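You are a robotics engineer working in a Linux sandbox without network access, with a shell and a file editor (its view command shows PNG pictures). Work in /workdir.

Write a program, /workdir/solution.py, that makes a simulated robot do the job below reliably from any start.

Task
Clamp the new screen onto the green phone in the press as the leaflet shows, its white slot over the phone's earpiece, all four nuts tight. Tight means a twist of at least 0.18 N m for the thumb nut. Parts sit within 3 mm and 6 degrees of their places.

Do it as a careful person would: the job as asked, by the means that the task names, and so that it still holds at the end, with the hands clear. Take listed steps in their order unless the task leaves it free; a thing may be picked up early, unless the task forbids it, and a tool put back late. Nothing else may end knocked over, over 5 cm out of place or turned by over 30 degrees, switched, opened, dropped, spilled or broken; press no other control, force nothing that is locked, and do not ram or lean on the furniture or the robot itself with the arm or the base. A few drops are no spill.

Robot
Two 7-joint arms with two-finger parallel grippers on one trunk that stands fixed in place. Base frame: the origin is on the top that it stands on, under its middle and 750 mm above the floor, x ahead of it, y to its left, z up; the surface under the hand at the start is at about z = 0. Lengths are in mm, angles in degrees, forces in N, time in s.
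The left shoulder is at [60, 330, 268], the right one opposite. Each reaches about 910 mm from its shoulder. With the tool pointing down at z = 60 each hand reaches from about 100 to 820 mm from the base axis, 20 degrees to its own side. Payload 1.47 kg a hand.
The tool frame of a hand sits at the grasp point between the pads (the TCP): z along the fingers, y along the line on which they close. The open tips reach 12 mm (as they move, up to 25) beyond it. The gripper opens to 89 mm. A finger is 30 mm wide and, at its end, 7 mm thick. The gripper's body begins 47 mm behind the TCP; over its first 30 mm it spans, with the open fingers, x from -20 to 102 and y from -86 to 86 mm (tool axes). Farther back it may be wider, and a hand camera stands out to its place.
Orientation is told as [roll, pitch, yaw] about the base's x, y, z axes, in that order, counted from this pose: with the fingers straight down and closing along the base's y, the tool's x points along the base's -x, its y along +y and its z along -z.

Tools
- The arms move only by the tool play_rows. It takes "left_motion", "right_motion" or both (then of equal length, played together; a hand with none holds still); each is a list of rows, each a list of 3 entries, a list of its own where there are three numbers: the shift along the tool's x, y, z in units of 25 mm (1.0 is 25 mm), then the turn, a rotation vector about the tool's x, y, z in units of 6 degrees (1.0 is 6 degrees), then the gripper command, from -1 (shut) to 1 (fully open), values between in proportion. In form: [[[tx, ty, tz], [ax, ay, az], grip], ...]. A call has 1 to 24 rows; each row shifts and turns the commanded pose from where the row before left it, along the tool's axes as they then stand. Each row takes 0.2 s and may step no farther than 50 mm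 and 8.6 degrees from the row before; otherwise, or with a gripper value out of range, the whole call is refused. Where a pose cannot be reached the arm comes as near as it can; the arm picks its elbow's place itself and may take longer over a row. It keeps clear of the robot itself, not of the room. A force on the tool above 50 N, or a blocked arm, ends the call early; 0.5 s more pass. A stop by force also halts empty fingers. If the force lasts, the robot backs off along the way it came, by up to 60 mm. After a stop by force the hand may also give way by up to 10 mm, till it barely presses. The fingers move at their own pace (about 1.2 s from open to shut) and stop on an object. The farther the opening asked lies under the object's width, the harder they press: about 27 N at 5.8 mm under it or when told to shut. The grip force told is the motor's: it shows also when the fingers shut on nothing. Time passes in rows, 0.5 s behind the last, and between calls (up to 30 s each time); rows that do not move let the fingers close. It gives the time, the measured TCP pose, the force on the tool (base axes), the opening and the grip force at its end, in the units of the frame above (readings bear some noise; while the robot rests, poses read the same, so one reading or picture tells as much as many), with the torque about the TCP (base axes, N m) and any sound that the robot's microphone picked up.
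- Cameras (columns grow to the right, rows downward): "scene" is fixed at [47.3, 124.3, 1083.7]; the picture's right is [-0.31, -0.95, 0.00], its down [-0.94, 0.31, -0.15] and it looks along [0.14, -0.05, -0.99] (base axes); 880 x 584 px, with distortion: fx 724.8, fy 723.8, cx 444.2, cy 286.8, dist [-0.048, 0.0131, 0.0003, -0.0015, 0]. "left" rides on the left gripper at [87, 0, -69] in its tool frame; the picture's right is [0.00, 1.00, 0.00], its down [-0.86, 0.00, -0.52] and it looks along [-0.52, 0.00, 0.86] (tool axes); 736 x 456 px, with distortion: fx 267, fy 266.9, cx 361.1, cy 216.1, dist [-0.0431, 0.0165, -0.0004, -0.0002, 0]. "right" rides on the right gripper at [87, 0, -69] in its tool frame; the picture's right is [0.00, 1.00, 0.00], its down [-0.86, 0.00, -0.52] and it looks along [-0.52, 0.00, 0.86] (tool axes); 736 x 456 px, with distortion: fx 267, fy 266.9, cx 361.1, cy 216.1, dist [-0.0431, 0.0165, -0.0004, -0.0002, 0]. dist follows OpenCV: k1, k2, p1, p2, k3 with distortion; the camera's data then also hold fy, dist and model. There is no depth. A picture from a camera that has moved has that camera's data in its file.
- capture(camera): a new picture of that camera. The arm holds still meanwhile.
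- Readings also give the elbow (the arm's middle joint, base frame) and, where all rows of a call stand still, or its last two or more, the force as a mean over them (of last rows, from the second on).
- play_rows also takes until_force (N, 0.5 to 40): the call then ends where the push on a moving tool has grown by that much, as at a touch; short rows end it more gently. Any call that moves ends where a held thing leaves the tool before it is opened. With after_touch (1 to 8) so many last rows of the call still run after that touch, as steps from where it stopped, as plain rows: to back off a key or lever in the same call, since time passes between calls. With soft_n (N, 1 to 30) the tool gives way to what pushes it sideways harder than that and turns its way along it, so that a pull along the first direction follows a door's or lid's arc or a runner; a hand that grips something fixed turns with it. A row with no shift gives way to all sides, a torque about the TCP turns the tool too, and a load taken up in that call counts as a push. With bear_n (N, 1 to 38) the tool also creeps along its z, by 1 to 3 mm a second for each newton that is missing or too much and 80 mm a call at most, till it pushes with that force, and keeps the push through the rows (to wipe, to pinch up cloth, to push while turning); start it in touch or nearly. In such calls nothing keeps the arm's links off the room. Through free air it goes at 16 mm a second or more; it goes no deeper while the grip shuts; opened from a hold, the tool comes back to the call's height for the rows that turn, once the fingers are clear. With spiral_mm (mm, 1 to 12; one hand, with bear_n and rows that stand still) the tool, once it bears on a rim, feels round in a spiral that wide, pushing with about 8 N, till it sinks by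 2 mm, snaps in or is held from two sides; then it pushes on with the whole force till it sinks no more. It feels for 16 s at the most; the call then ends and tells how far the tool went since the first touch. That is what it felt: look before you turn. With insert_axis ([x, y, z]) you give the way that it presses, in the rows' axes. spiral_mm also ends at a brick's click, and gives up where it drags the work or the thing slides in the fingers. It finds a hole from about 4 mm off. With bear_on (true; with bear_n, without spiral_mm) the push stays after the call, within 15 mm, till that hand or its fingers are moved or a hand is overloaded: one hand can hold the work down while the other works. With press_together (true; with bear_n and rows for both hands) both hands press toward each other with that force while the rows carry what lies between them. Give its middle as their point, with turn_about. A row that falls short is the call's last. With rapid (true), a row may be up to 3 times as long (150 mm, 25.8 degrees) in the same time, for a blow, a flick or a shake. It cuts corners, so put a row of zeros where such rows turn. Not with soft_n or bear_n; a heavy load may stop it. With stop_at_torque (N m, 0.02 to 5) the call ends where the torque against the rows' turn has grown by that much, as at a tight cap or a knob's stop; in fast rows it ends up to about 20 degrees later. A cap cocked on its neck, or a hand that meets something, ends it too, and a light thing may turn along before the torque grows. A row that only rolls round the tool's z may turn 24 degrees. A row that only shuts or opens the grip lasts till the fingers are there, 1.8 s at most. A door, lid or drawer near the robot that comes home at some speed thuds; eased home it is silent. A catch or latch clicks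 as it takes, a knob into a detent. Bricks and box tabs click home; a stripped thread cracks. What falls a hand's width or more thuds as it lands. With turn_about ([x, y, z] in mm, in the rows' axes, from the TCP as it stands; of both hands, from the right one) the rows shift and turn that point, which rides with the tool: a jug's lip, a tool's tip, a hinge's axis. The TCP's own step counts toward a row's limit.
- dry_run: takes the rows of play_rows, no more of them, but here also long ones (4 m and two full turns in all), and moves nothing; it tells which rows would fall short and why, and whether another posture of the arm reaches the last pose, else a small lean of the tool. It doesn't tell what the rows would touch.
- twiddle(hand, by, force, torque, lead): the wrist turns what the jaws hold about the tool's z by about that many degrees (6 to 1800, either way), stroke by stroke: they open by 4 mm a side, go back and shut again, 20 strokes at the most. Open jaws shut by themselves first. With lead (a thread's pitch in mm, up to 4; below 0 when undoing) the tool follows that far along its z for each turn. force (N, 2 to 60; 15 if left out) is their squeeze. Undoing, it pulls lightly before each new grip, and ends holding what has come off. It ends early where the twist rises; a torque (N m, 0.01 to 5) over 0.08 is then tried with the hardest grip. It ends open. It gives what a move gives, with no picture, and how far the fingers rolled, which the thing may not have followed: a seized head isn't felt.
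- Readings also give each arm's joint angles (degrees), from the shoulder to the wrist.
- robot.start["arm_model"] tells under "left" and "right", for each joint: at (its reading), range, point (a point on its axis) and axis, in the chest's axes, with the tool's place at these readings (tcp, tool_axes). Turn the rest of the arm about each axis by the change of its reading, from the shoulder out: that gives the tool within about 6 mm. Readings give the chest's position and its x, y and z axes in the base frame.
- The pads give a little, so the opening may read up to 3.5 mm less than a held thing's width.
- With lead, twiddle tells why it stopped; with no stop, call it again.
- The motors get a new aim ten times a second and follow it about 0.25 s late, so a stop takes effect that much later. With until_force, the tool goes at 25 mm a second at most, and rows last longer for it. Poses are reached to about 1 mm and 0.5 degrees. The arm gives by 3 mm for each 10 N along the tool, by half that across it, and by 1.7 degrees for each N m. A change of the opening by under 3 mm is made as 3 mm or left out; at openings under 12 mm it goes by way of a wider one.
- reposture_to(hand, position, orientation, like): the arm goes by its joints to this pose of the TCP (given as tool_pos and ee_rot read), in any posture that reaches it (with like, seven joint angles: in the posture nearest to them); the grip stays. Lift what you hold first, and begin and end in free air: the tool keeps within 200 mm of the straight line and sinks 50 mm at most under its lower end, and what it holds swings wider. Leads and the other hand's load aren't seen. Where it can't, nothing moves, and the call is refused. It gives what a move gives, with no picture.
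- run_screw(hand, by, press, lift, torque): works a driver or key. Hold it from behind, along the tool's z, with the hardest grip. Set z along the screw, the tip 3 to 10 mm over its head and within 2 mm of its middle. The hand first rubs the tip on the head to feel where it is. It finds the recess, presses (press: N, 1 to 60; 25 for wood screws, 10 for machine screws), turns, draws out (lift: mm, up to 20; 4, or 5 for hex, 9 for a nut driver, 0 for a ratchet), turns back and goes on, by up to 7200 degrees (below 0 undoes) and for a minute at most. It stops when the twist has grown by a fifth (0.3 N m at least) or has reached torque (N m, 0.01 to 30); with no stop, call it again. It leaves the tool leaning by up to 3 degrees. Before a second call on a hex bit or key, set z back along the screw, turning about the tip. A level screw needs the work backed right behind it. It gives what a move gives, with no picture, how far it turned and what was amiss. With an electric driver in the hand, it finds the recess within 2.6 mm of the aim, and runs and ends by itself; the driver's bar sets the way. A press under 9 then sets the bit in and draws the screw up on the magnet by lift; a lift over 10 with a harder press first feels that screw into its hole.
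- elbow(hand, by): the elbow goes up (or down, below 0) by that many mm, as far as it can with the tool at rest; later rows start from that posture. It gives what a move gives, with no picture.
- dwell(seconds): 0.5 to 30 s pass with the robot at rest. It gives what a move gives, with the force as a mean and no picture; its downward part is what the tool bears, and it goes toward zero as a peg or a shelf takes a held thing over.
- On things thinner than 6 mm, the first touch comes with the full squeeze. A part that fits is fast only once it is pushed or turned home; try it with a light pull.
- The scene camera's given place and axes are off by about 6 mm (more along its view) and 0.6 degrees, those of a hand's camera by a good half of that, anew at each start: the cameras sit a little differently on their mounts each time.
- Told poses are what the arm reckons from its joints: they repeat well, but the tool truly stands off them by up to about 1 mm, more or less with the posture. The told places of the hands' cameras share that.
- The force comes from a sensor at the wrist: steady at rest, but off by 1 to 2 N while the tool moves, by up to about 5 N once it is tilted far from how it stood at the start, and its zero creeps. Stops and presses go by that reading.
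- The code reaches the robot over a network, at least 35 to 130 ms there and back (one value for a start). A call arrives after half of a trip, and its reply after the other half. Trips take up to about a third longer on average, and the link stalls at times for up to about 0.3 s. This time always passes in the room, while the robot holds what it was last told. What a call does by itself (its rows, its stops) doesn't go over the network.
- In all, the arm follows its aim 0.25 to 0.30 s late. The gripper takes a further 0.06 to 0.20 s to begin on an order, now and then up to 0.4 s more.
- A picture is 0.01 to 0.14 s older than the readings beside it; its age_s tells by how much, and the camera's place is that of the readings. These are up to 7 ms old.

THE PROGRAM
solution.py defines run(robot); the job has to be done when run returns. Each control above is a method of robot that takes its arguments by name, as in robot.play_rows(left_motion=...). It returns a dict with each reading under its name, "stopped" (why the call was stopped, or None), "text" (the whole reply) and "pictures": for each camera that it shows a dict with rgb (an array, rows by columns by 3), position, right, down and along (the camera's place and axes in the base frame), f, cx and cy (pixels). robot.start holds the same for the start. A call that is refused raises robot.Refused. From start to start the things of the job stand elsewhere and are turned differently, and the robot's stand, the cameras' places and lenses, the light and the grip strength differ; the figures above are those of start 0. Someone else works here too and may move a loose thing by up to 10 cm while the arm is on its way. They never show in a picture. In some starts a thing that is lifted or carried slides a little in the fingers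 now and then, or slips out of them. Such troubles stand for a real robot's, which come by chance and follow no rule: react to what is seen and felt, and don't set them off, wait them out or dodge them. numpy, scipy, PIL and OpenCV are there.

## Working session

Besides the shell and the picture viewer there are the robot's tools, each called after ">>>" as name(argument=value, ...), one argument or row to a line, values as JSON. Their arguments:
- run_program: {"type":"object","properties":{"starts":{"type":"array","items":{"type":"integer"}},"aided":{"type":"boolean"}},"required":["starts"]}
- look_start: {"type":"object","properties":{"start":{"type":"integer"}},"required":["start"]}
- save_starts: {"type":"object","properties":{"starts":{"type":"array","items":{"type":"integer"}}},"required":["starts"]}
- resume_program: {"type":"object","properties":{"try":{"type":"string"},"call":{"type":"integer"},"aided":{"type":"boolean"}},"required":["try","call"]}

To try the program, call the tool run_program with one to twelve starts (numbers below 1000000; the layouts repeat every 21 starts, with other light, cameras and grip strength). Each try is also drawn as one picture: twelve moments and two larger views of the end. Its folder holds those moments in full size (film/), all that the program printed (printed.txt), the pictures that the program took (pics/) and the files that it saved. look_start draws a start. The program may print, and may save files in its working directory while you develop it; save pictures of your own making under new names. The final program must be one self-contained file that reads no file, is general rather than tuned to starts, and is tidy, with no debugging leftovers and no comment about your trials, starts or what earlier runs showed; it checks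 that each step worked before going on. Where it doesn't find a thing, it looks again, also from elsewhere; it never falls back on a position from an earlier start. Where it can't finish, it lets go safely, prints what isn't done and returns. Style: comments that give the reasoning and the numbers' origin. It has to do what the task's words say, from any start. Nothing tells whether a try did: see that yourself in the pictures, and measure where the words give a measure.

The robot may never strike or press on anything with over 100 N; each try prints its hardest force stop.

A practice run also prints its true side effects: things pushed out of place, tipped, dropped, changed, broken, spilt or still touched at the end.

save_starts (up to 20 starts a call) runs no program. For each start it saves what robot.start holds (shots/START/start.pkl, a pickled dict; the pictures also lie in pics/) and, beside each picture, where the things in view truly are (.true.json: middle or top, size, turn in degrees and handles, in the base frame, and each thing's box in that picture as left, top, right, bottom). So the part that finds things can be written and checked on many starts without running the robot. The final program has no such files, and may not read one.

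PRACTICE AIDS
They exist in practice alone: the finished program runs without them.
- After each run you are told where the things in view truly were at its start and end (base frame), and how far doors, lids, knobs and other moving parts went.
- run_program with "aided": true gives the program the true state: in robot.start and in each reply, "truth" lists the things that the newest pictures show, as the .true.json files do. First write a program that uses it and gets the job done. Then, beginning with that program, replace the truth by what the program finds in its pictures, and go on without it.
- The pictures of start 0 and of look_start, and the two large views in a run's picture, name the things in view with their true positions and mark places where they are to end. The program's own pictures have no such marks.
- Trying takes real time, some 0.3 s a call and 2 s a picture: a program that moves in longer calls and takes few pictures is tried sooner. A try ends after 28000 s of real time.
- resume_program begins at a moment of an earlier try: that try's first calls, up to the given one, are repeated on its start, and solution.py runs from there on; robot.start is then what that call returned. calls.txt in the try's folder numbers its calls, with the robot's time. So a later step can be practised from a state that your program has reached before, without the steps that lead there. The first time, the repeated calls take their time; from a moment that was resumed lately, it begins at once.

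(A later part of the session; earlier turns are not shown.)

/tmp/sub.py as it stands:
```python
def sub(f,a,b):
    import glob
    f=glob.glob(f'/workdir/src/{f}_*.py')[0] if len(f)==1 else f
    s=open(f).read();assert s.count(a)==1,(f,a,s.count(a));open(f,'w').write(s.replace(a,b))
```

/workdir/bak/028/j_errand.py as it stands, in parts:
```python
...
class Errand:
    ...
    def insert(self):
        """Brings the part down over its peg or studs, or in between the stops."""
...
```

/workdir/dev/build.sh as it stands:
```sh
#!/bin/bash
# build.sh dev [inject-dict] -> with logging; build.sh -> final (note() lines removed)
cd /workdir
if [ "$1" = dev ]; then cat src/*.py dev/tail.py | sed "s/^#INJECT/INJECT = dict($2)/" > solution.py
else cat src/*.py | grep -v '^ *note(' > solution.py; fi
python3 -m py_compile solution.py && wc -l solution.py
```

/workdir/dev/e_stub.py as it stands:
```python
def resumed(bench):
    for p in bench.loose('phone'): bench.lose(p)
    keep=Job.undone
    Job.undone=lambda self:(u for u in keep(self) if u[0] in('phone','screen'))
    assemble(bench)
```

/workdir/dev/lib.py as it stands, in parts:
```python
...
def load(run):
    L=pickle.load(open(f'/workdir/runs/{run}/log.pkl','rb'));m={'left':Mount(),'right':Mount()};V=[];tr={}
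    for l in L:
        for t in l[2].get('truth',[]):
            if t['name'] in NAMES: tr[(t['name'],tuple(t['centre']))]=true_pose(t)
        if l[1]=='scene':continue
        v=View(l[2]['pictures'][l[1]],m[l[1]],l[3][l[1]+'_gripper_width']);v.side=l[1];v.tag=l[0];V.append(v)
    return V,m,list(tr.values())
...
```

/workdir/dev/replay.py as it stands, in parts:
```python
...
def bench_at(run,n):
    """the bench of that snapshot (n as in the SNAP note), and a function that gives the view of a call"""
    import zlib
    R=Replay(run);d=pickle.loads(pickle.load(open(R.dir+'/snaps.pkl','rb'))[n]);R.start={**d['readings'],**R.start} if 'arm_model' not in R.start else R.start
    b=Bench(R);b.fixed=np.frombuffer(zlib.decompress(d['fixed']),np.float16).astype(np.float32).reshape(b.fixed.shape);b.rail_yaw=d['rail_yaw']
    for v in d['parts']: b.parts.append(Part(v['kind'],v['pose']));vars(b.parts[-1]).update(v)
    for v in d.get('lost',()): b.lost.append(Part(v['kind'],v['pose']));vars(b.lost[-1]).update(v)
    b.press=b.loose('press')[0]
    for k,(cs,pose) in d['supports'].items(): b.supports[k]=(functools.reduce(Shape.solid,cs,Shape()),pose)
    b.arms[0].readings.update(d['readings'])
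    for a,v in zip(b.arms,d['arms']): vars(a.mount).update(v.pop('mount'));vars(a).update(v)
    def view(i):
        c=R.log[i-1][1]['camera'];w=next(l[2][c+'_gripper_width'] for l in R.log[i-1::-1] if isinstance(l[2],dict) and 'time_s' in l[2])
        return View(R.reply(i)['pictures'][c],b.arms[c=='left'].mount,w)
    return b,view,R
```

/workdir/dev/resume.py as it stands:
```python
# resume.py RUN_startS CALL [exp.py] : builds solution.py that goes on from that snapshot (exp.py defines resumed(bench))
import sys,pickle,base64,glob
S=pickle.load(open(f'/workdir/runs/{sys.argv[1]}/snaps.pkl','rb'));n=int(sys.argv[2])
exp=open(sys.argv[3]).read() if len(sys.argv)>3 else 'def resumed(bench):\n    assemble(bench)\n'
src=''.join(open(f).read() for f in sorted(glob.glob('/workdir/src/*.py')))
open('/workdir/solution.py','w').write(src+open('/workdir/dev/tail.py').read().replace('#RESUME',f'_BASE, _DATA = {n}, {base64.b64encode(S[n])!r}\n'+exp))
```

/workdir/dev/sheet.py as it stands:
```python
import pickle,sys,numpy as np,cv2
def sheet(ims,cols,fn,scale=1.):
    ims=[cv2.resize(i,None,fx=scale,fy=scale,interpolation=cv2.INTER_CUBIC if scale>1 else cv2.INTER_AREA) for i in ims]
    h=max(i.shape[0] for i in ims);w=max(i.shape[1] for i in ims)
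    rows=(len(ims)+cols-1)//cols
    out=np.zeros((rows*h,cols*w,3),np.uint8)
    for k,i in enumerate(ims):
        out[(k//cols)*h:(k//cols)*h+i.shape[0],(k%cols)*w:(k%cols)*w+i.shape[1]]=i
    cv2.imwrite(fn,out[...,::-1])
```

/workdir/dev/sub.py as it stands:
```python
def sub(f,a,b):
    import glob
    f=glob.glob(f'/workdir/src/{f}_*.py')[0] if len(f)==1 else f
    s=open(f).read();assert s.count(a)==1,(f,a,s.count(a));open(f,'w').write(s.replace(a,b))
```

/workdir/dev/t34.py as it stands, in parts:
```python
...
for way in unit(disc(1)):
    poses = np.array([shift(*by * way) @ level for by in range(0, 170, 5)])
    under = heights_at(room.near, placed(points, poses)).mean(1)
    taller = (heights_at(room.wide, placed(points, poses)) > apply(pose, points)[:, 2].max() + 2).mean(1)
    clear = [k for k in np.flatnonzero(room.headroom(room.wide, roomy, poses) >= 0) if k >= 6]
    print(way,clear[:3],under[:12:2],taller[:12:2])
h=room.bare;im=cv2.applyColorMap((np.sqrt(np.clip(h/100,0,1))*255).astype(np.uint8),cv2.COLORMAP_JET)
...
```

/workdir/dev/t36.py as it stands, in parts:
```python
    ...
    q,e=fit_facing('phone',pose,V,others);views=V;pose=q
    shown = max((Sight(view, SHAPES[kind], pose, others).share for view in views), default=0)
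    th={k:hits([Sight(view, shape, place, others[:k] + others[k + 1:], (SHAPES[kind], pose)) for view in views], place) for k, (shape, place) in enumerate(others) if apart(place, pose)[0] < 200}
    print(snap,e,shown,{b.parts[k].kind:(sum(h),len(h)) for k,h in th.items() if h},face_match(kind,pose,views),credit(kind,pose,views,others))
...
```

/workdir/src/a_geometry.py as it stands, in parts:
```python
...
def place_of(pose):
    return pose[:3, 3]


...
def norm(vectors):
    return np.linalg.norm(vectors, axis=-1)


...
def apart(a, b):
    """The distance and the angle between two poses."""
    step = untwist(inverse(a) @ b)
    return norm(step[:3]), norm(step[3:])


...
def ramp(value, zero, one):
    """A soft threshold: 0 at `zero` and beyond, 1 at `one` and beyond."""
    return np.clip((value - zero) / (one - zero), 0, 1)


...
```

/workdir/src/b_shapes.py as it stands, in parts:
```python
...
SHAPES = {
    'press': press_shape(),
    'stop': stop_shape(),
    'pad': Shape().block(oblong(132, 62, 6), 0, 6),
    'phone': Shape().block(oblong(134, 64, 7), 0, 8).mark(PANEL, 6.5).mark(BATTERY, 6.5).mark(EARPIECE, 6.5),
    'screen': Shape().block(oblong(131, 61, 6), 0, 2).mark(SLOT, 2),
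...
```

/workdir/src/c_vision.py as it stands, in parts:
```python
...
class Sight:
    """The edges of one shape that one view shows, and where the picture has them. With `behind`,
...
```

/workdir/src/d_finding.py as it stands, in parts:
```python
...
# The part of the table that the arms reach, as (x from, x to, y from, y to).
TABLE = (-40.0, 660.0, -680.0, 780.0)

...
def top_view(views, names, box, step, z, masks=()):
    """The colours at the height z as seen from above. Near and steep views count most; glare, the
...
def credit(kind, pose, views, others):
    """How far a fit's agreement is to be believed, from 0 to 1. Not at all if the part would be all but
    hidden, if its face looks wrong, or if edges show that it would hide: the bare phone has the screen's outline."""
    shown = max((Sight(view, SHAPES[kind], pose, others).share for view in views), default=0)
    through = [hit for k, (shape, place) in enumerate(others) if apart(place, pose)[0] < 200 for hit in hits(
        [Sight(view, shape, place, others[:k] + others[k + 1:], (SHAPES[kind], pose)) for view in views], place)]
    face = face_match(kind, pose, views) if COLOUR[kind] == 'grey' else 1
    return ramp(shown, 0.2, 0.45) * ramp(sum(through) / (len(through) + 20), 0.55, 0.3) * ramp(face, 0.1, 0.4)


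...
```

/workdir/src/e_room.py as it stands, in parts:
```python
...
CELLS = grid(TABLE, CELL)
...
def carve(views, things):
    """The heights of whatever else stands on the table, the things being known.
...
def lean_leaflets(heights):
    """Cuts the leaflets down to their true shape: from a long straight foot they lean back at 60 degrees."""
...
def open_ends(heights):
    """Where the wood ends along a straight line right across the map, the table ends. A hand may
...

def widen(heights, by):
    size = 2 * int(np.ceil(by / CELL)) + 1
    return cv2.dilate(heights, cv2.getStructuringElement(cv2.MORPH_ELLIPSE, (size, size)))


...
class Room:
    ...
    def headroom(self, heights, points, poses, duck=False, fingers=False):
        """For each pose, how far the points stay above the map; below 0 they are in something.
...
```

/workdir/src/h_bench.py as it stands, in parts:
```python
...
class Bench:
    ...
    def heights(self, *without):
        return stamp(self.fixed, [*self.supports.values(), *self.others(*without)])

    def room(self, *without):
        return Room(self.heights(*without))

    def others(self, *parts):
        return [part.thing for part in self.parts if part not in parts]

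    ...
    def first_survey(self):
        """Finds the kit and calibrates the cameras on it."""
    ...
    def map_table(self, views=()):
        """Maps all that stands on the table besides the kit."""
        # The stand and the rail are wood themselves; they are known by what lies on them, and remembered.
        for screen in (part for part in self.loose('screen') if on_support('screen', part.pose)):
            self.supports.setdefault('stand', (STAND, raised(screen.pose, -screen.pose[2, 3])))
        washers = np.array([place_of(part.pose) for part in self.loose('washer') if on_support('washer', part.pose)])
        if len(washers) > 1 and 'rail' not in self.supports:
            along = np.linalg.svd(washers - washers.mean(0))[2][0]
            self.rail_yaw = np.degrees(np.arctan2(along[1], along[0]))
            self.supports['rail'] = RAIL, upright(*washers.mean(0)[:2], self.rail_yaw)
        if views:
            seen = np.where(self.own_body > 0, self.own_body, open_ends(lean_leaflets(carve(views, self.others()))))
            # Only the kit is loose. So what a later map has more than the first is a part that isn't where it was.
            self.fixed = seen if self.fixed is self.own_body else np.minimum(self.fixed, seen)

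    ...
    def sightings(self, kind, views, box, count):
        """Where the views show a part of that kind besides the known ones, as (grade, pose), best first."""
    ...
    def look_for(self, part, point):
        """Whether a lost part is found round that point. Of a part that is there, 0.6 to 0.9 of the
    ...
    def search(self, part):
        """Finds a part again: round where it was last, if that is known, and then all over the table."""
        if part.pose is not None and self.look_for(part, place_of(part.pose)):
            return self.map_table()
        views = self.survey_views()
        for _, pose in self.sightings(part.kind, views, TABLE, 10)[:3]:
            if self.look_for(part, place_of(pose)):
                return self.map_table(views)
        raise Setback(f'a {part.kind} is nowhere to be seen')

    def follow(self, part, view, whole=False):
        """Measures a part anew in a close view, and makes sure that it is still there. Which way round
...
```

View /tmp/v.png

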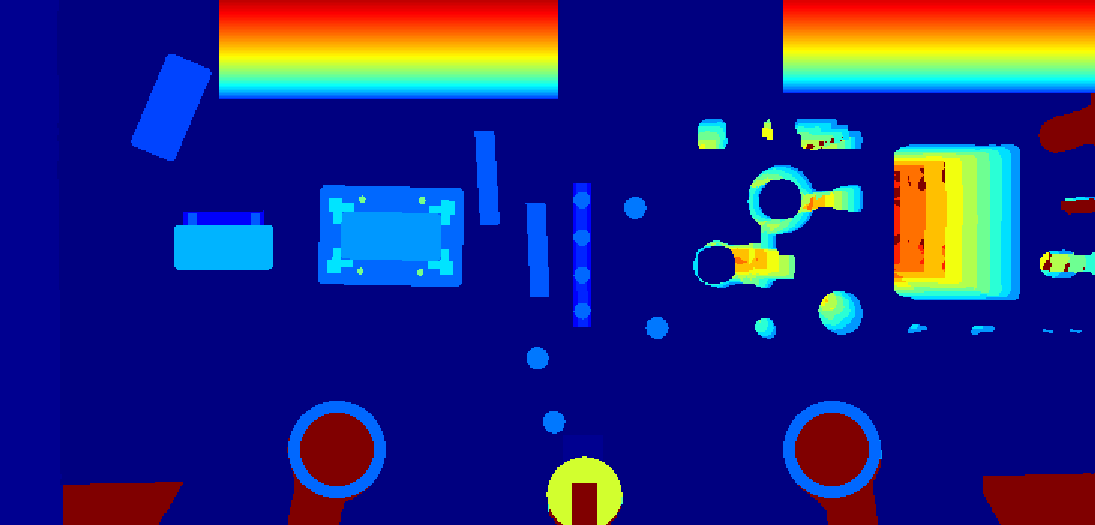

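View /workdir/runs/039_start219/film.png

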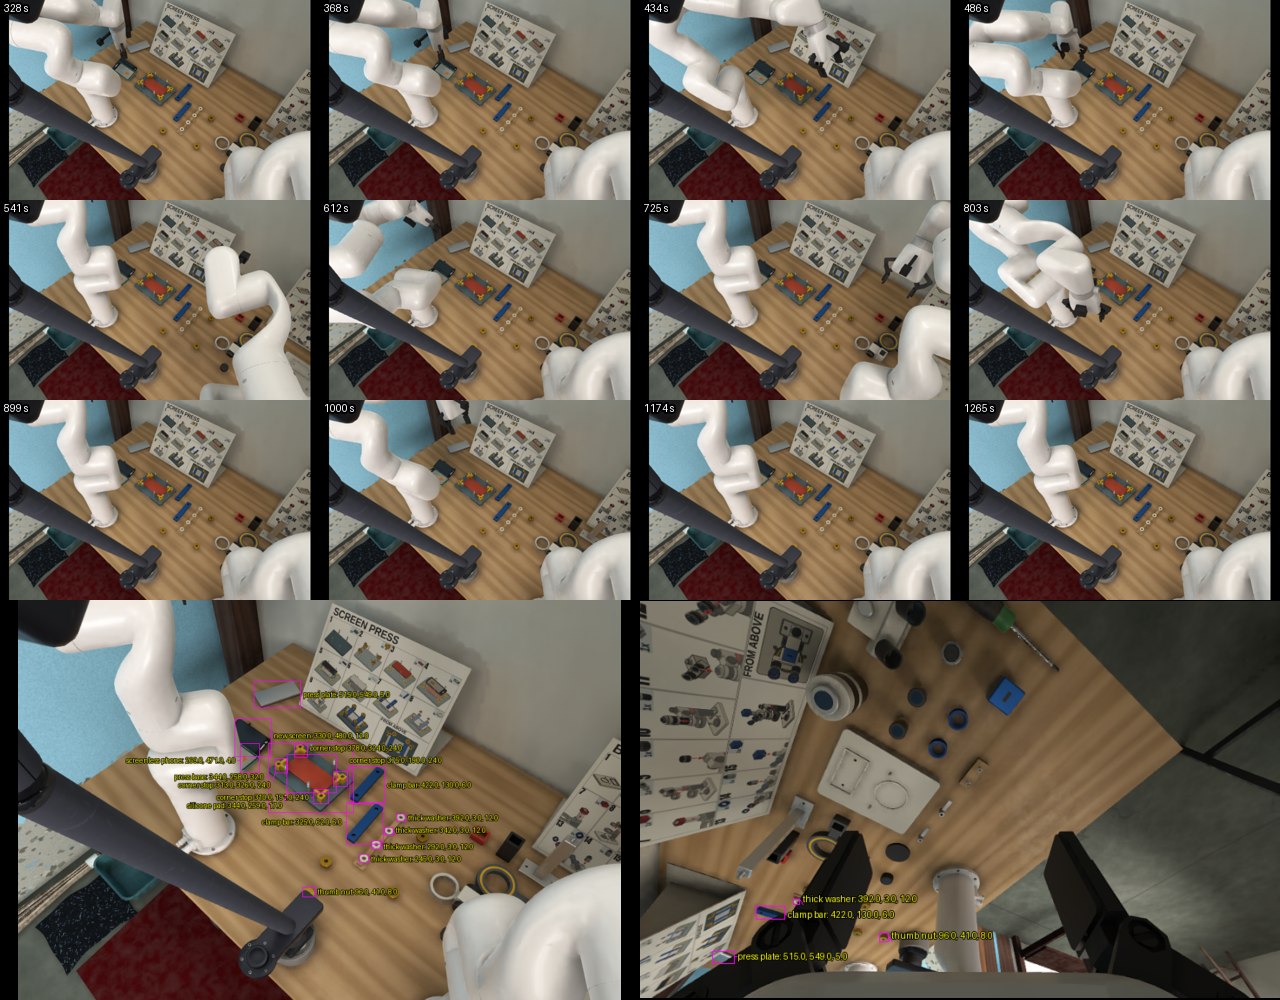

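```bash
cd /workdir/dev; export OMP_NUM_THREADS=1; cat > t37.py <<'E'
from replay import *
ims=[]
for run in sorted(os.path.basename(d) for d in glob.glob('/workdir/runs/03[367]_start*')):
    S=pickle.load(open(f'/workdir/runs/{run}/snaps.pkl','rb'));n=sorted(S)[1]
    b,view,R=bench_at(run,n)
    V=[view(i) for i in range(1,n) if R.log[i-1][0]=='capture'][:9]
    box=(450,900,-900,900);w=top_view(V,['wood'],box,4,0.0)['wood']
    far=np.array([450+4*np.flatnonzero(c>.6).max() if (c>.6).any() else 0 for c in w.T])
    print(run,np.percentile(far,(80,90,95)))
    ims.append((w[::-1,::-1]*255).astype(np.uint8))
while len(ims)%3: ims.append(ims[0]*0)
cv2.imwrite('/tmp/v.png',np.vstack([np.hstack(ims[i:i+3]) for i in range(0,len(ims),3)]))
E
python3 t37.py
```

```text
033_start147 [738. 742. 742.]
033_start148 [738. 738. 742.]
033_start149 [738. 738. 738.]
033_start150 [738. 738. 738.]
033_start159 [738. 738. 738.]
033_start165 [690. 690. 690.]
036_start210 [738. 742. 854.]
036_start212 [738. 742. 742.]
036_start213 [738.  738.  830.4]
036_start214 [738. 738. 742.]
037_start217 [738. 738. 738.]
037_start218 [738. 738. 738.]
037_start219 [682. 742. 742.]
037_start220 [738. 742. 742.]
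037_start223 [742. 742. 742.]
037_start225 [670. 742. 742.]
037_start229 [742. 742. 742.]
```

View /tmp/v.png

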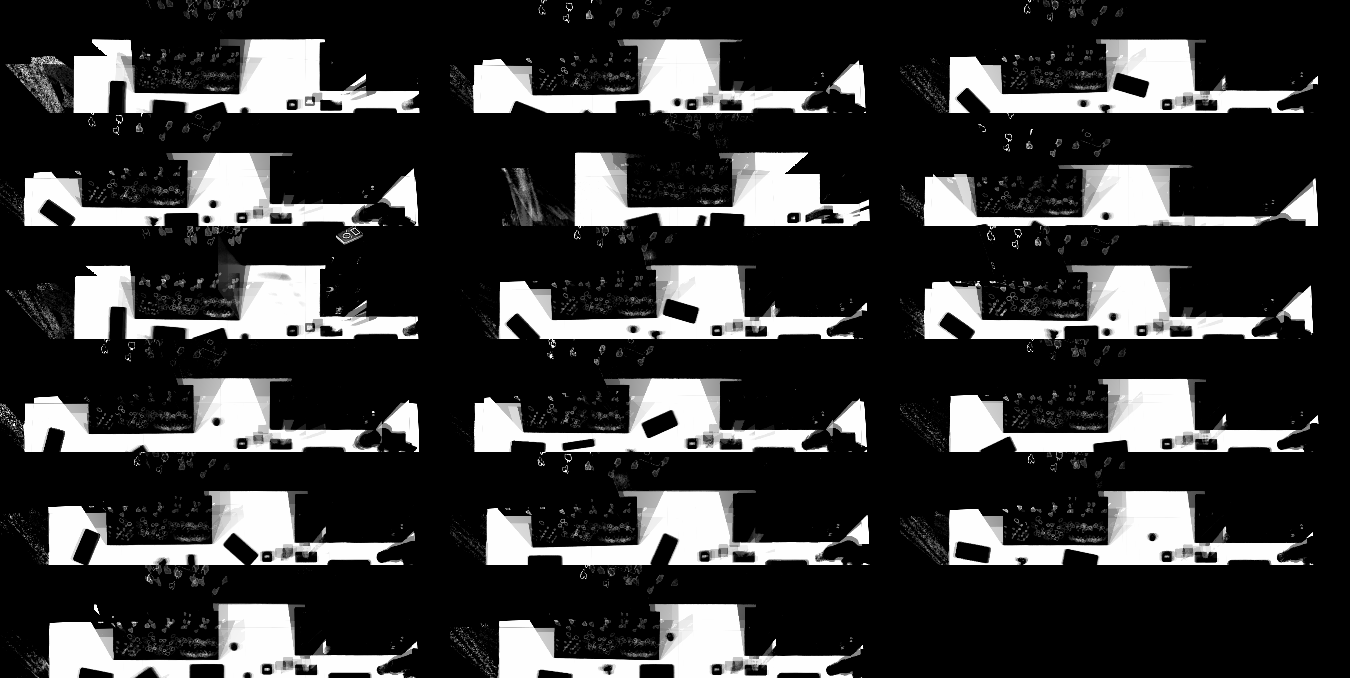

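```bash
cd /workdir; python3 - <<'E'
import sys; sys.path.insert(0,'dev')
from sub import sub
sub('d','TABLE = (-40.0, 660.0, -680.0, 780.0)','TABLE = (-40.0, 740.0, -680.0, 780.0)')
sub('e','''def widen(heights, by):''','''def wall_up(heights):
    """Behind the farthest wood in view stands the room's wall, which no hand gets over."""
    heights[np.flatnonzero((heights == 0).sum(1) > 15).max():] = 1000
    return heights


def widen(heights, by):''')
sub('h','open_ends(lean_leaflets(carve(views, self.others()))))','wall_up(open_ends(lean_leaflets(carve(views, self.others())))))')
sub('d','''    shown = max((Sight(view, SHAPES[kind], pose, others).share for view in views), default=0)
''','''    own = [Sight(view, SHAPES[kind], pose, others) for view in views]
''')
sub('d','''    return ramp(shown, 0.2, 0.45) * ramp(sum(through) / (len(through) + 20), 0.55, 0.3) * ramp(face, 0.1, 0.4)
''','''    # A few hidden edges may happen to run along the part's own.
    showing = sum(through) / (len(through) + 5 + sum(len(sight.points) for sight in own) / 6)
    return ramp(max((sight.share for sight in own), default=0), 0.2, 0.45) * ramp(showing, 0.55, 0.3) * ramp(face, 0.1, 0.4)
''')
sub('h','''        for _, pose in self.sightings(part.kind, views, TABLE, 10)[:3]:
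            if self.look_for(part, place_of(pose)):''','''        for grade, pose in self.sightings(part.kind, views, TABLE, 10)[:3]:
            if grade > 0.05 and self.look_for(part, place_of(pose)):''')
sub('g','''        clear = [k for k in np.flatnonzero(room.headroom(room.wide, roomy, poses) >= 0) if k >= 6]
''','''        # The part lags behind the fingers, and what it leans on may come along: it goes 20 mm farther than it must.
        clear = np.flatnonzero(np.convolve(room.headroom(room.wide, roomy, poses) >= 0, np.ones(5))[:len(poses)] == 5).tolist()
''')
sub('g','for by in range(0, 170, 5)])','for by in range(0, 190, 5)])')
E
cd dev; export OMP_NUM_THREADS=1; cat > t38.py <<'E'
# redo the first survey offline up to the map
from replay import *
import lib,time
ims=[]
for run in sys.argv[2:]:
    S=pickle.load(open(f'/workdir/runs/{run}/snaps.pkl','rb'));n=sorted(S)[1]
    b0,view,R=bench_at(run,n);t=time.time()
    b=Bench(R);V=[]
    for i in [i for i in range(1,n) if R.log[i-1][0]=='capture'][:9]:
        v=view(i);v.mount=b.arms[v.mount is b0.arms[1].mount].mount;V.append(v)
    b.survey_views=lambda:V;b.look_around=lambda *a:[]
    for a in b.arms: a.attempt=lambda *a:True
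    b.first_survey()
    err=max(min(norm(place_of(p.pose)-place_of(q.pose)) for q in b.parts if q.kind==p.kind) for p in b0.parts)
    print(run,len(b.parts),'%.1f'%err,'wall',CELLS[(b.fixed==1000).any(1).argmax(),0,0],'diff',((b.fixed[:350]>0)!=(b0.fixed>0)).sum() if b0.fixed.shape!=b.fixed.shape else 0,'%.0fs'%(time.time()-t),flush=True)
    h=b.room().bare;ims.append(cv2.resize(cv2.applyColorMap((np.sqrt(np.clip(h/400,0,1))*255).astype(np.uint8),cv2.COLORMAP_JET)[::-1,::-1],None,fx=.6,fy=.6,interpolation=cv2.INTER_AREA))
while len(ims)%3: ims.append(ims[0]*0)
cv2.imwrite(sys.argv[1],np.vstack([np.hstack(ims[i:i+3]) for i in range(0,len(ims),3)]))
E
python3 - <<'E'
for f in ('replay.py','tail.py'):
    s=open(f).read()
    s=s.replace(".astype(np.float32).reshape(b.fixed.shape)",".astype(np.float32).reshape(-1,b.fixed.shape[1]);b.fixed=np.pad(b.fixed,((0,len(CELLS)-len(b.fixed)),(0,0)),constant_values=1000)")
    open(f,'w').write(s)
E
sed -i 's/((b.fixed\[:350\]>0)!=(b0.fixed>0)).sum() if b0.fixed.shape!=b.fixed.shape else 0/((b.fixed[:350]>0)!=(b0.fixed[:350]>0)).sum()/' t38.py
(python3 t38.py /tmp/v.png $(ls ../runs | grep -e ^033 -e ^036_start21[02]) 035_start165 > /tmp/a.txt 2>&1 & python3 t38.py /tmp/w.png $(ls ../runs | grep -e ^037 -e ^036_start21[34]) > /tmp/b.txt 2>&1; wait); cat /tmp/a.txt /tmp/b.txt
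```

```text
033_start147 19 0.6 wall 738.0 diff 4 15s
033_start148 19 0.9 wall 738.0 diff 3290 13s
033_start149 19 0.4 wall 738.0 diff 10298 14s
033_start150 19 0.4 wall 738.0 diff 3431 13s
033_start159 19 0.4 wall 738.0 diff 7 13s
033_start165 19 0.7 wall 654.0 diff 16077 13s
036_start210 19 0.5 wall 738.0 diff 5 14s
036_start212 19 0.6 wall 738.0 diff 10112 14s
035_start165 19 0.8 wall 654.0 diff 16366 17s
036_start213 19 0.6 wall 738.0 diff 4163 15s
036_start214 19 0.4 wall 738.0 diff 3763 13s
037_start217 19 0.5 wall 738.0 diff 3669 13s
037_start218 19 0.5 wall 738.0 diff 6549 14s
037_start219 19 0.4 wall 738.0 diff 7040 14s
037_start220 19 0.6 wall 738.0 diff 3746 14s
037_start223 19 0.7 wall 738.0 diff 6327 14s
037_start225 19 1.0 wall 738.0 diff 5757 15s
037_start229 19 0.9 wall 738.0 diff 8576 18s
```

View /tmp/v.png

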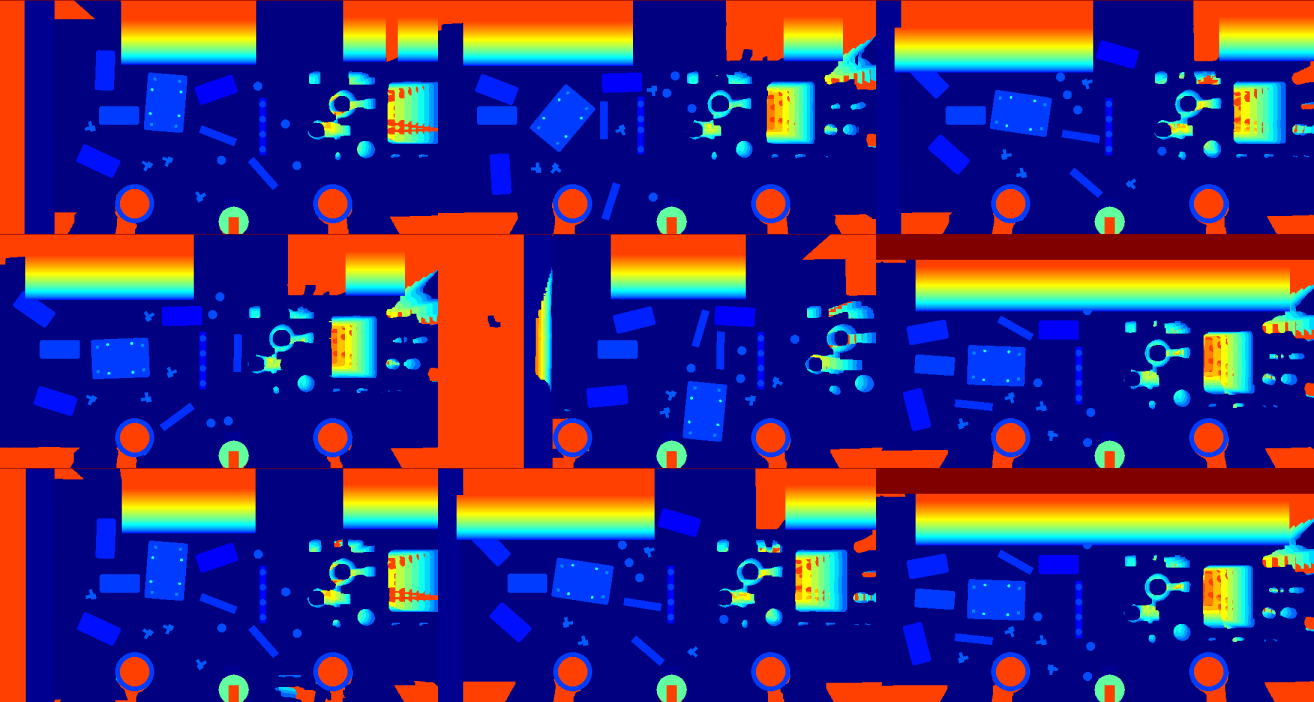

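```bash
cd /workdir; python3 - <<'E'
import sys; sys.path.insert(0,'dev')
from sub import sub
sub('e','(abs(front - usual) <= 6) & (front > 410))','(abs(front - usual) <= 6) & (front > 410) & (front < 590))')
E
cd dev; export OMP_NUM_THREADS=1
(python3 t38.py /tmp/v.png $(ls ../runs | grep -e ^033 -e ^036_start21[02]) 035_start165 > /tmp/a.txt 2>&1 & python3 t38.py /tmp/w.png $(ls ../runs | grep -e ^037 -e ^036_start21[34]) > /tmp/b.txt 2>&1; wait); cat /tmp/a.txt /tmp/b.txt | awk '{printf "%s w%s d%s; ",$1,$5,$7}'; python3 -c "
import cv2,numpy as np
cv2.imwrite('/tmp/v.png',np.vstack([cv2.imread('/tmp/v.png'),cv2.imread('/tmp/w.png')]))"
```

```text
033_start147 w738.0 d4; 033_start148 w738.0 d73; 033_start149 w738.0 d59; 033_start150 w738.0 d76; 033_start159 w738.0 d7; 033_start165 w690.0 d443; 036_start210 w738.0 d5; 036_start212 w738.0 d65; 035_start165 w690.0 d351; 036_start213 w738.0 d39; 036_start214 w738.0 d78; 037_start217 w738.0 d190; 037_start218 w738.0 d70; 037_start219 w738.0 d71; 037_start220 w738.0 d69; 037_start223 w738.0 d10; 037_start225 w738.0 d3; 037_start229 w738.0 d3; 
```

View /tmp/v.png

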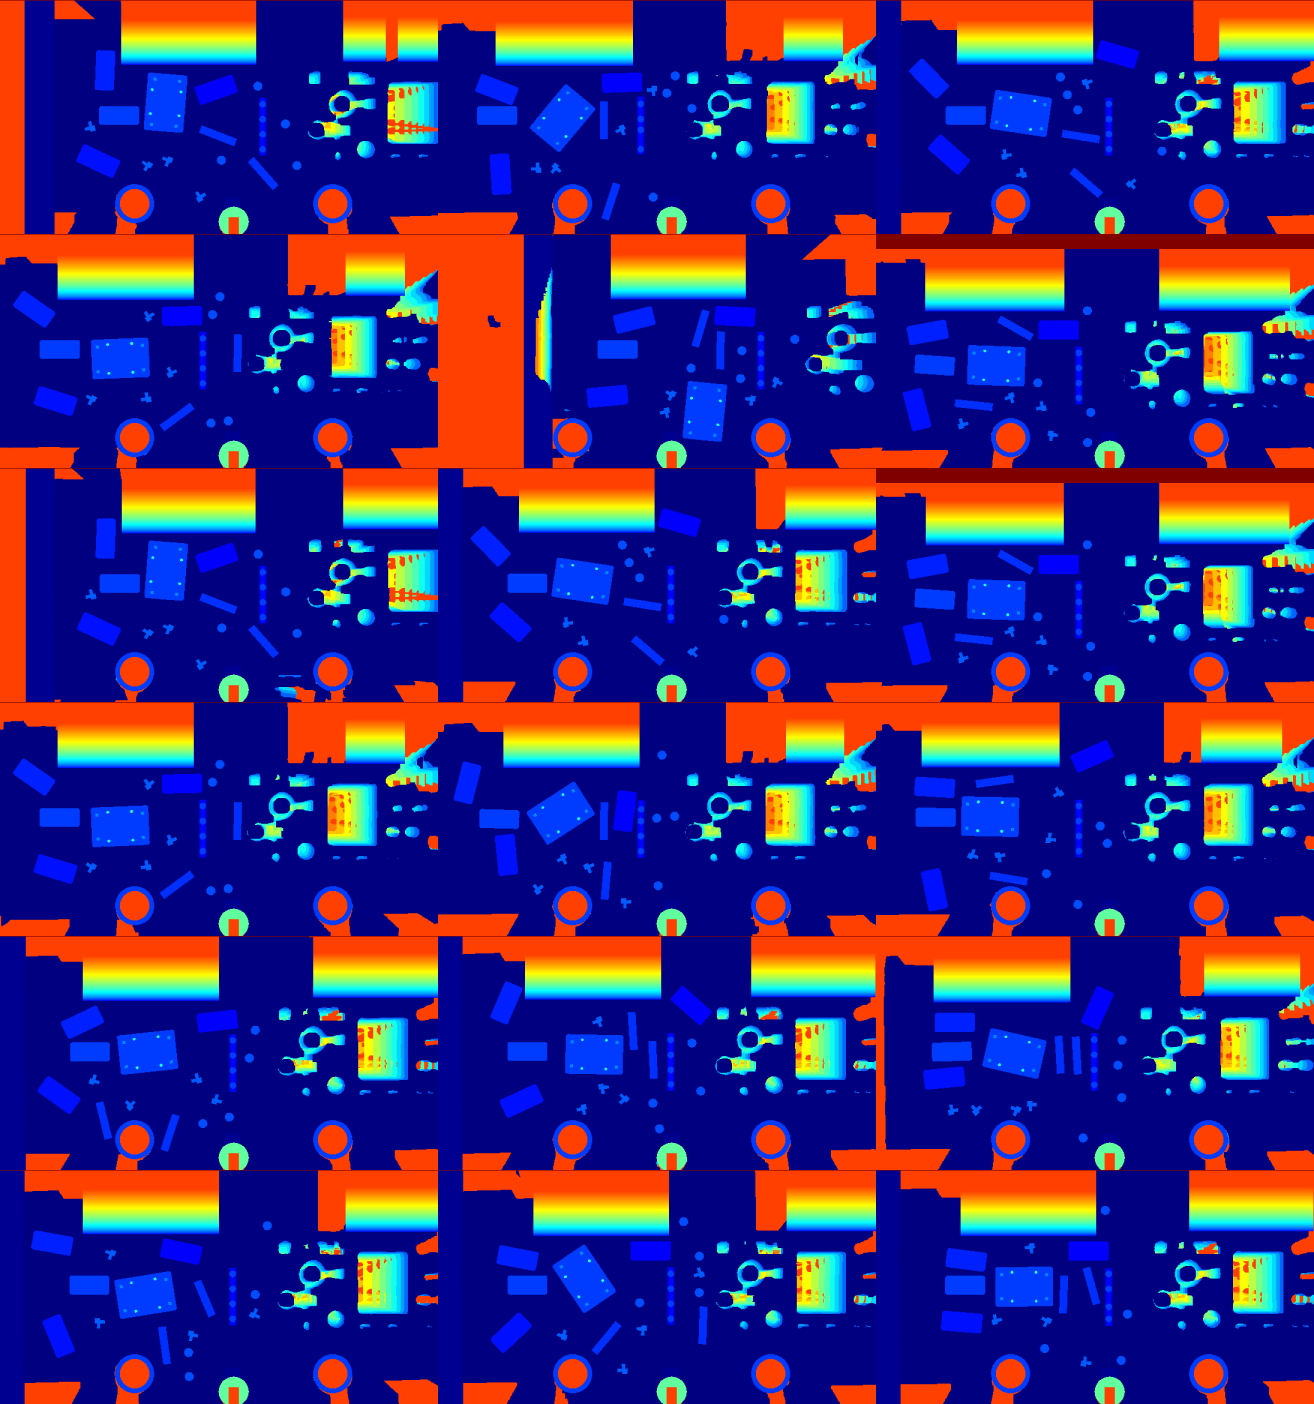

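```bash
cd /workdir; python3 dev/resume.py 037_start219 221 dev/e_stub.py
```

```text
(no output)
```

>>> resume_program(
  try="037_start219",
  call=221,
  aided=true,
)

```text
start 219: the program ran to its end; ended at 569 s after 137 calls; force stops 0; side effects: none; picture: runs/040_start219/film.png
truly, at the start (base frame, mm): press base middle [344.0, 258.0, 32.0], turned -91.0 degrees; corner stop middle [196.0, 163.0, 10.0], turned -136.0 degrees; corner stop middle [450.0, 246.0, 10.0], turned -70.0 degrees; corner stop middle [159.0, 299.0, 10.0], turned -76.0 degrees; corner stop middle [230.0, 226.0, 10.0], turned 7.0 degrees; silicone pad middle [506.0, -65.0, 3.0], turned -131.0 degrees; screenless phone middle [189.0, 500.0, 4.0], turned 115.0 degrees; new screen middle [354.0, 480.0, 13.0], turned -90.0 degrees; press plate middle [515.0, 549.0, 5.0], turned 157.0 degrees; clamp bar middle [422.0, 130.0, 6.0], turned -87.0 degrees; clamp bar middle [325.0, 62.0, 6.0], turned -87.0 degrees; thick washer middle [245.0, 3.0, 12.0], turned -87.0 degrees; thick washer middle [292.0, 3.0, 12.0], turned -90.0 degrees; thick washer middle [342.0, 3.0, 12.0], turned -90.0 degrees; thick washer middle [392.0, 3.0, 12.0], turned -90.0 degrees; thumb nut middle [96.0, 41.0, 8.0], turned 138.0 degrees
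truly, at the end (base frame, mm): press base middle [344.0, 258.0, 32.0], turned -91.0 degrees; corner stop middle [310.0, 191.0, 24.0], turned 178.0 degrees; corner stop middle [378.0, 325.0, 24.0], turned -2.0 degrees; corner stop middle [313.0, 326.0, 24.0], turned 90.0 degrees; corner stop middle [375.0, 190.0, 24.0], turned -93.0 degrees; silicone pad middle [344.0, 259.0, 17.0], turned -92.0 degrees; screenless phone middle [344.0, 258.0, 24.0], turned 89.0 degrees; new screen middle [344.0, 259.0, 27.0], turned 89.0 degrees; press plate middle [515.0, 549.0, 5.0], turned 157.0 degrees; clamp bar middle [422.0, 130.0, 6.0], turned -87.0 degrees; clamp bar middle [325.0, 62.0, 6.0], turned -87.0 degrees; thick washer middle [245.0, 3.0, 12.0], turned -87.0 degrees; thick washer middle [292.0, 3.0, 12.0], turned -90.0 degrees; thick washer middle [342.0, 3.0, 12.0], turned -90.0 degrees; thick washer middle [392.0, 3.0, 12.0], turned -90.0 degrees; thumb nut middle [96.0, 41.0, 8.0], turned 138.0 degrees
The screen is clamped on the phone, and all four nuts are tight.
```

```bash
cd /workdir; cut -c1-170 runs/040_start219/notes.txt | grep -v -e '^[0-9]* SNAP' -e ' held ' -e ' press ' | head -90
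```

```text
227 sightings [0.80 317 469 9.0 16.6] [0.00 344 328 12.0 2.0] [0.00 343 258 21 0.00]
227 REFOUND phone [317 469 9.0] 16.6 None 0.80 [[[315 469 13.0] 17 0.00]]
227 neighbour screen 0.42
233 sightings [0.83 345 480 16.4 17.1] [0.00 345 334 13.3 3.2]
233 REFOUND screen [345 480 16.4] 17.1 None 0.83 [[[345 480 17.0] 17 6.0]]
233 neighbour phone 0.89
233 SETBACK no hand can take the phone
239 sightings [0.79 317 469 9.5 17.8] [0.00 344 328 12.4 2.5] [0.00 343 258 21 0.00]
239 REFOUND phone [317 469 9.5] 17.8 None 0.79 [[[315 469 13.0] 17 0.00]]
239 neighbour screen 0.89
244 SLIDE phone [-75 0.00 0.00] 3.2 [[[315 469 13.0] 17 -1.0]]
245 slid [227 470 31] [1.6 0.30 4.6] [[[247 470 4.0] 0 0.00]] [[[325 480 10.0] 18 0.00]]
254 sightings [0.77 246 470 0.00 0.00] [0.00 64 324 0.00 0.00] [0.00 314 307 8.2 22]
254 REFOUND phone [246 470 0.00] 0.00 None 0.77 [[[246 470 4.0] 0 0.00]]
254 neighbour screen 0.28
260 sightings [0.84 325 480 10.1 18.2] [0.00 346 319 0.00 0.00]
260 REFOUND screen [325 480 10.1] 18.2 None 0.84 [[[325 480 10.0] 18 0.00]]
260 neighbour phone 0.91
260 PLAN phone left [246 470 0.00] 0 6.5 0.00 0.00 [5.0 -24 -57 174 -47 28 -96]
264 follow [0.52 -0.44 -0.09] 0.83 2.8
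267 follow [0.56 0.06 0.05] 0.71 0
269 grip 0.10 [-0.60 -0.20 -0.30]
270 follow [0.25 -0.02 0.07] 0.66 0
276 down [-0.37 -0.35 0.14] [-0.40 -0.50 0.30] True
279 placed [-0.03 -0.72 1.2 -0.08 -0.28 0.15] 0.86
279 follow [0.35 -0.78 0.06] 0.86 2.9
279 SETBACK no hand can take the screen
286 sightings [0.84 325 480 10.3 17.9] [0.04 345 327 11.6 8.2] [0.00 345 258 26 0.00]
286 REFOUND screen [325 480 10.3] 17.9 None 0.84 [[[325 480 10.0] 18 0.00]]
291 SLIDE screen [-70 0.00 0.00] 1.8 [[[325 480 10.0] 18 0.00]]
292 slid [245 481 26] [1.8 -0.50 6.8] [[[272 482 1.0] 0 0.00]] [[[272 482 1.0] 0 0.00]]
301 sightings [0.96 271 482 0.00 0.00] [0.12 346 327 9.5 5.9] [0.00 77 332 6.7 23]
301 REFOUND screen [271 482 0.00] 0.00 None 0.96 [[[271 481 1.0] 0 0.00]]
301 PLAN screen left [271 482 0.00] 0 2.3 30 30 [-53 3.5 3.9 153 25 50 21]
305 follow [0.78 -0.07 -0.26] 0.99 2.2
308 follow [0.49 0.00 0.23] 0.72 0
312 grip -0.20 [-1.9 1.4 9.7]
313 follow [0.46 -0.46 -0.15] 0.42 0
314 LAY DOWN [276 510 0.00]
318 SETBACK the screen is not where it was
326 sightings [0.94 276 511 0.00 0.00] [0.27 345 330 8.5 3.2] [0.22 345 330 9.2 2.9]
326 REFOUND screen [276 511 0.00] 0.00 None 0.94 [[[276 510 1.0] 0 0.00]]
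326 PLAN screen left [276 511 0.00] 0 2.3 30 30 [-46 7.3 -6.0 147 24 52 19.1]
330 follow [0.79 0.18 -0.11] 0.94 2.1
333 follow [0.35 -0.03 0.09] 0.76 0
337 grip -0.20 [-1.6 0.80 6.6]
338 follow [0.42 -0.50 -0.24] 0.48 0
345 down [-0.64 -0.03 4.5] [-0.10 0.10 -0.10] False
348 placed [-1.3 -0.84 1.8 0.41 -0.49 -0.08] 0.78
353 touch 1.8
354 rubbed 2.0
355 rubbed 2.0
357 settled [-0.19 0.28 1.5 -0.10 -0.35 -0.08] 0.99 2.8
358 DONE
cpu 23
```

```bash
cd /workdir; python3 - <<'E'
import sys; sys.path.insert(0,'dev')
from sub import sub
sub('h','''    def follow(self, part, view, whole=False):
        """Measures a part anew in a close view, and makes sure that it is still there. Which way round
        it lies can only be told while the view has the whole of it, clear of the fingers and their shade."""''','''    def follow(self, part, view, whole=False):
        """Measures a part anew in a close view, and makes sure that it is still there. Close by the fingers and
        in their shade fewer of its edges show; which way round it lies can only be told from the whole of it."""''')
sub('h','if agree < 0.45 or apart(pose, part.pose)[0] > 6 or facing < -1:','if agree < (0.45 if whole else 0.33) or apart(pose, part.pose)[0] > 6 or facing < -1:')
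E
dev/build.sh dev "screen=1,phone=1,plate=1,pad=1,bar=.6,most=1"; mkdir -p bak/040; cp src/*.py bak/040; cat dev/sum.sh
```

```text
2540 solution.py
#!/bin/bash
# sum.sh RUN [n] : setbacks and last lines of each try of that run
for d in /workdir/runs/$1_start${3:-*}; do echo "== $(basename $d) $(tail -1 $d/calls.txt | cut -d' ' -f1-3) $(tail -1 $d/notes.txt) refused $(grep -c REFUSED $d/notes.txt) $(grep -o 'DONE\|GAVE UP' $d/notes.txt)"
awk '/ PLAN /{p=$3" "substr($4,1,1)} /SETBACK|LAY DOWN|SOUND|Error|REFOUND|50 N|blocked/{print "  ["p"] "$0}' $d/notes.txt | sed 's/SETBACK //; s/hand did not get where it should//; s/stopped in row//; s/; the commanded.*//; s/(left hand)//; s/(right hand)//' | cut -c1-125 | head -${2:-14}; done
```

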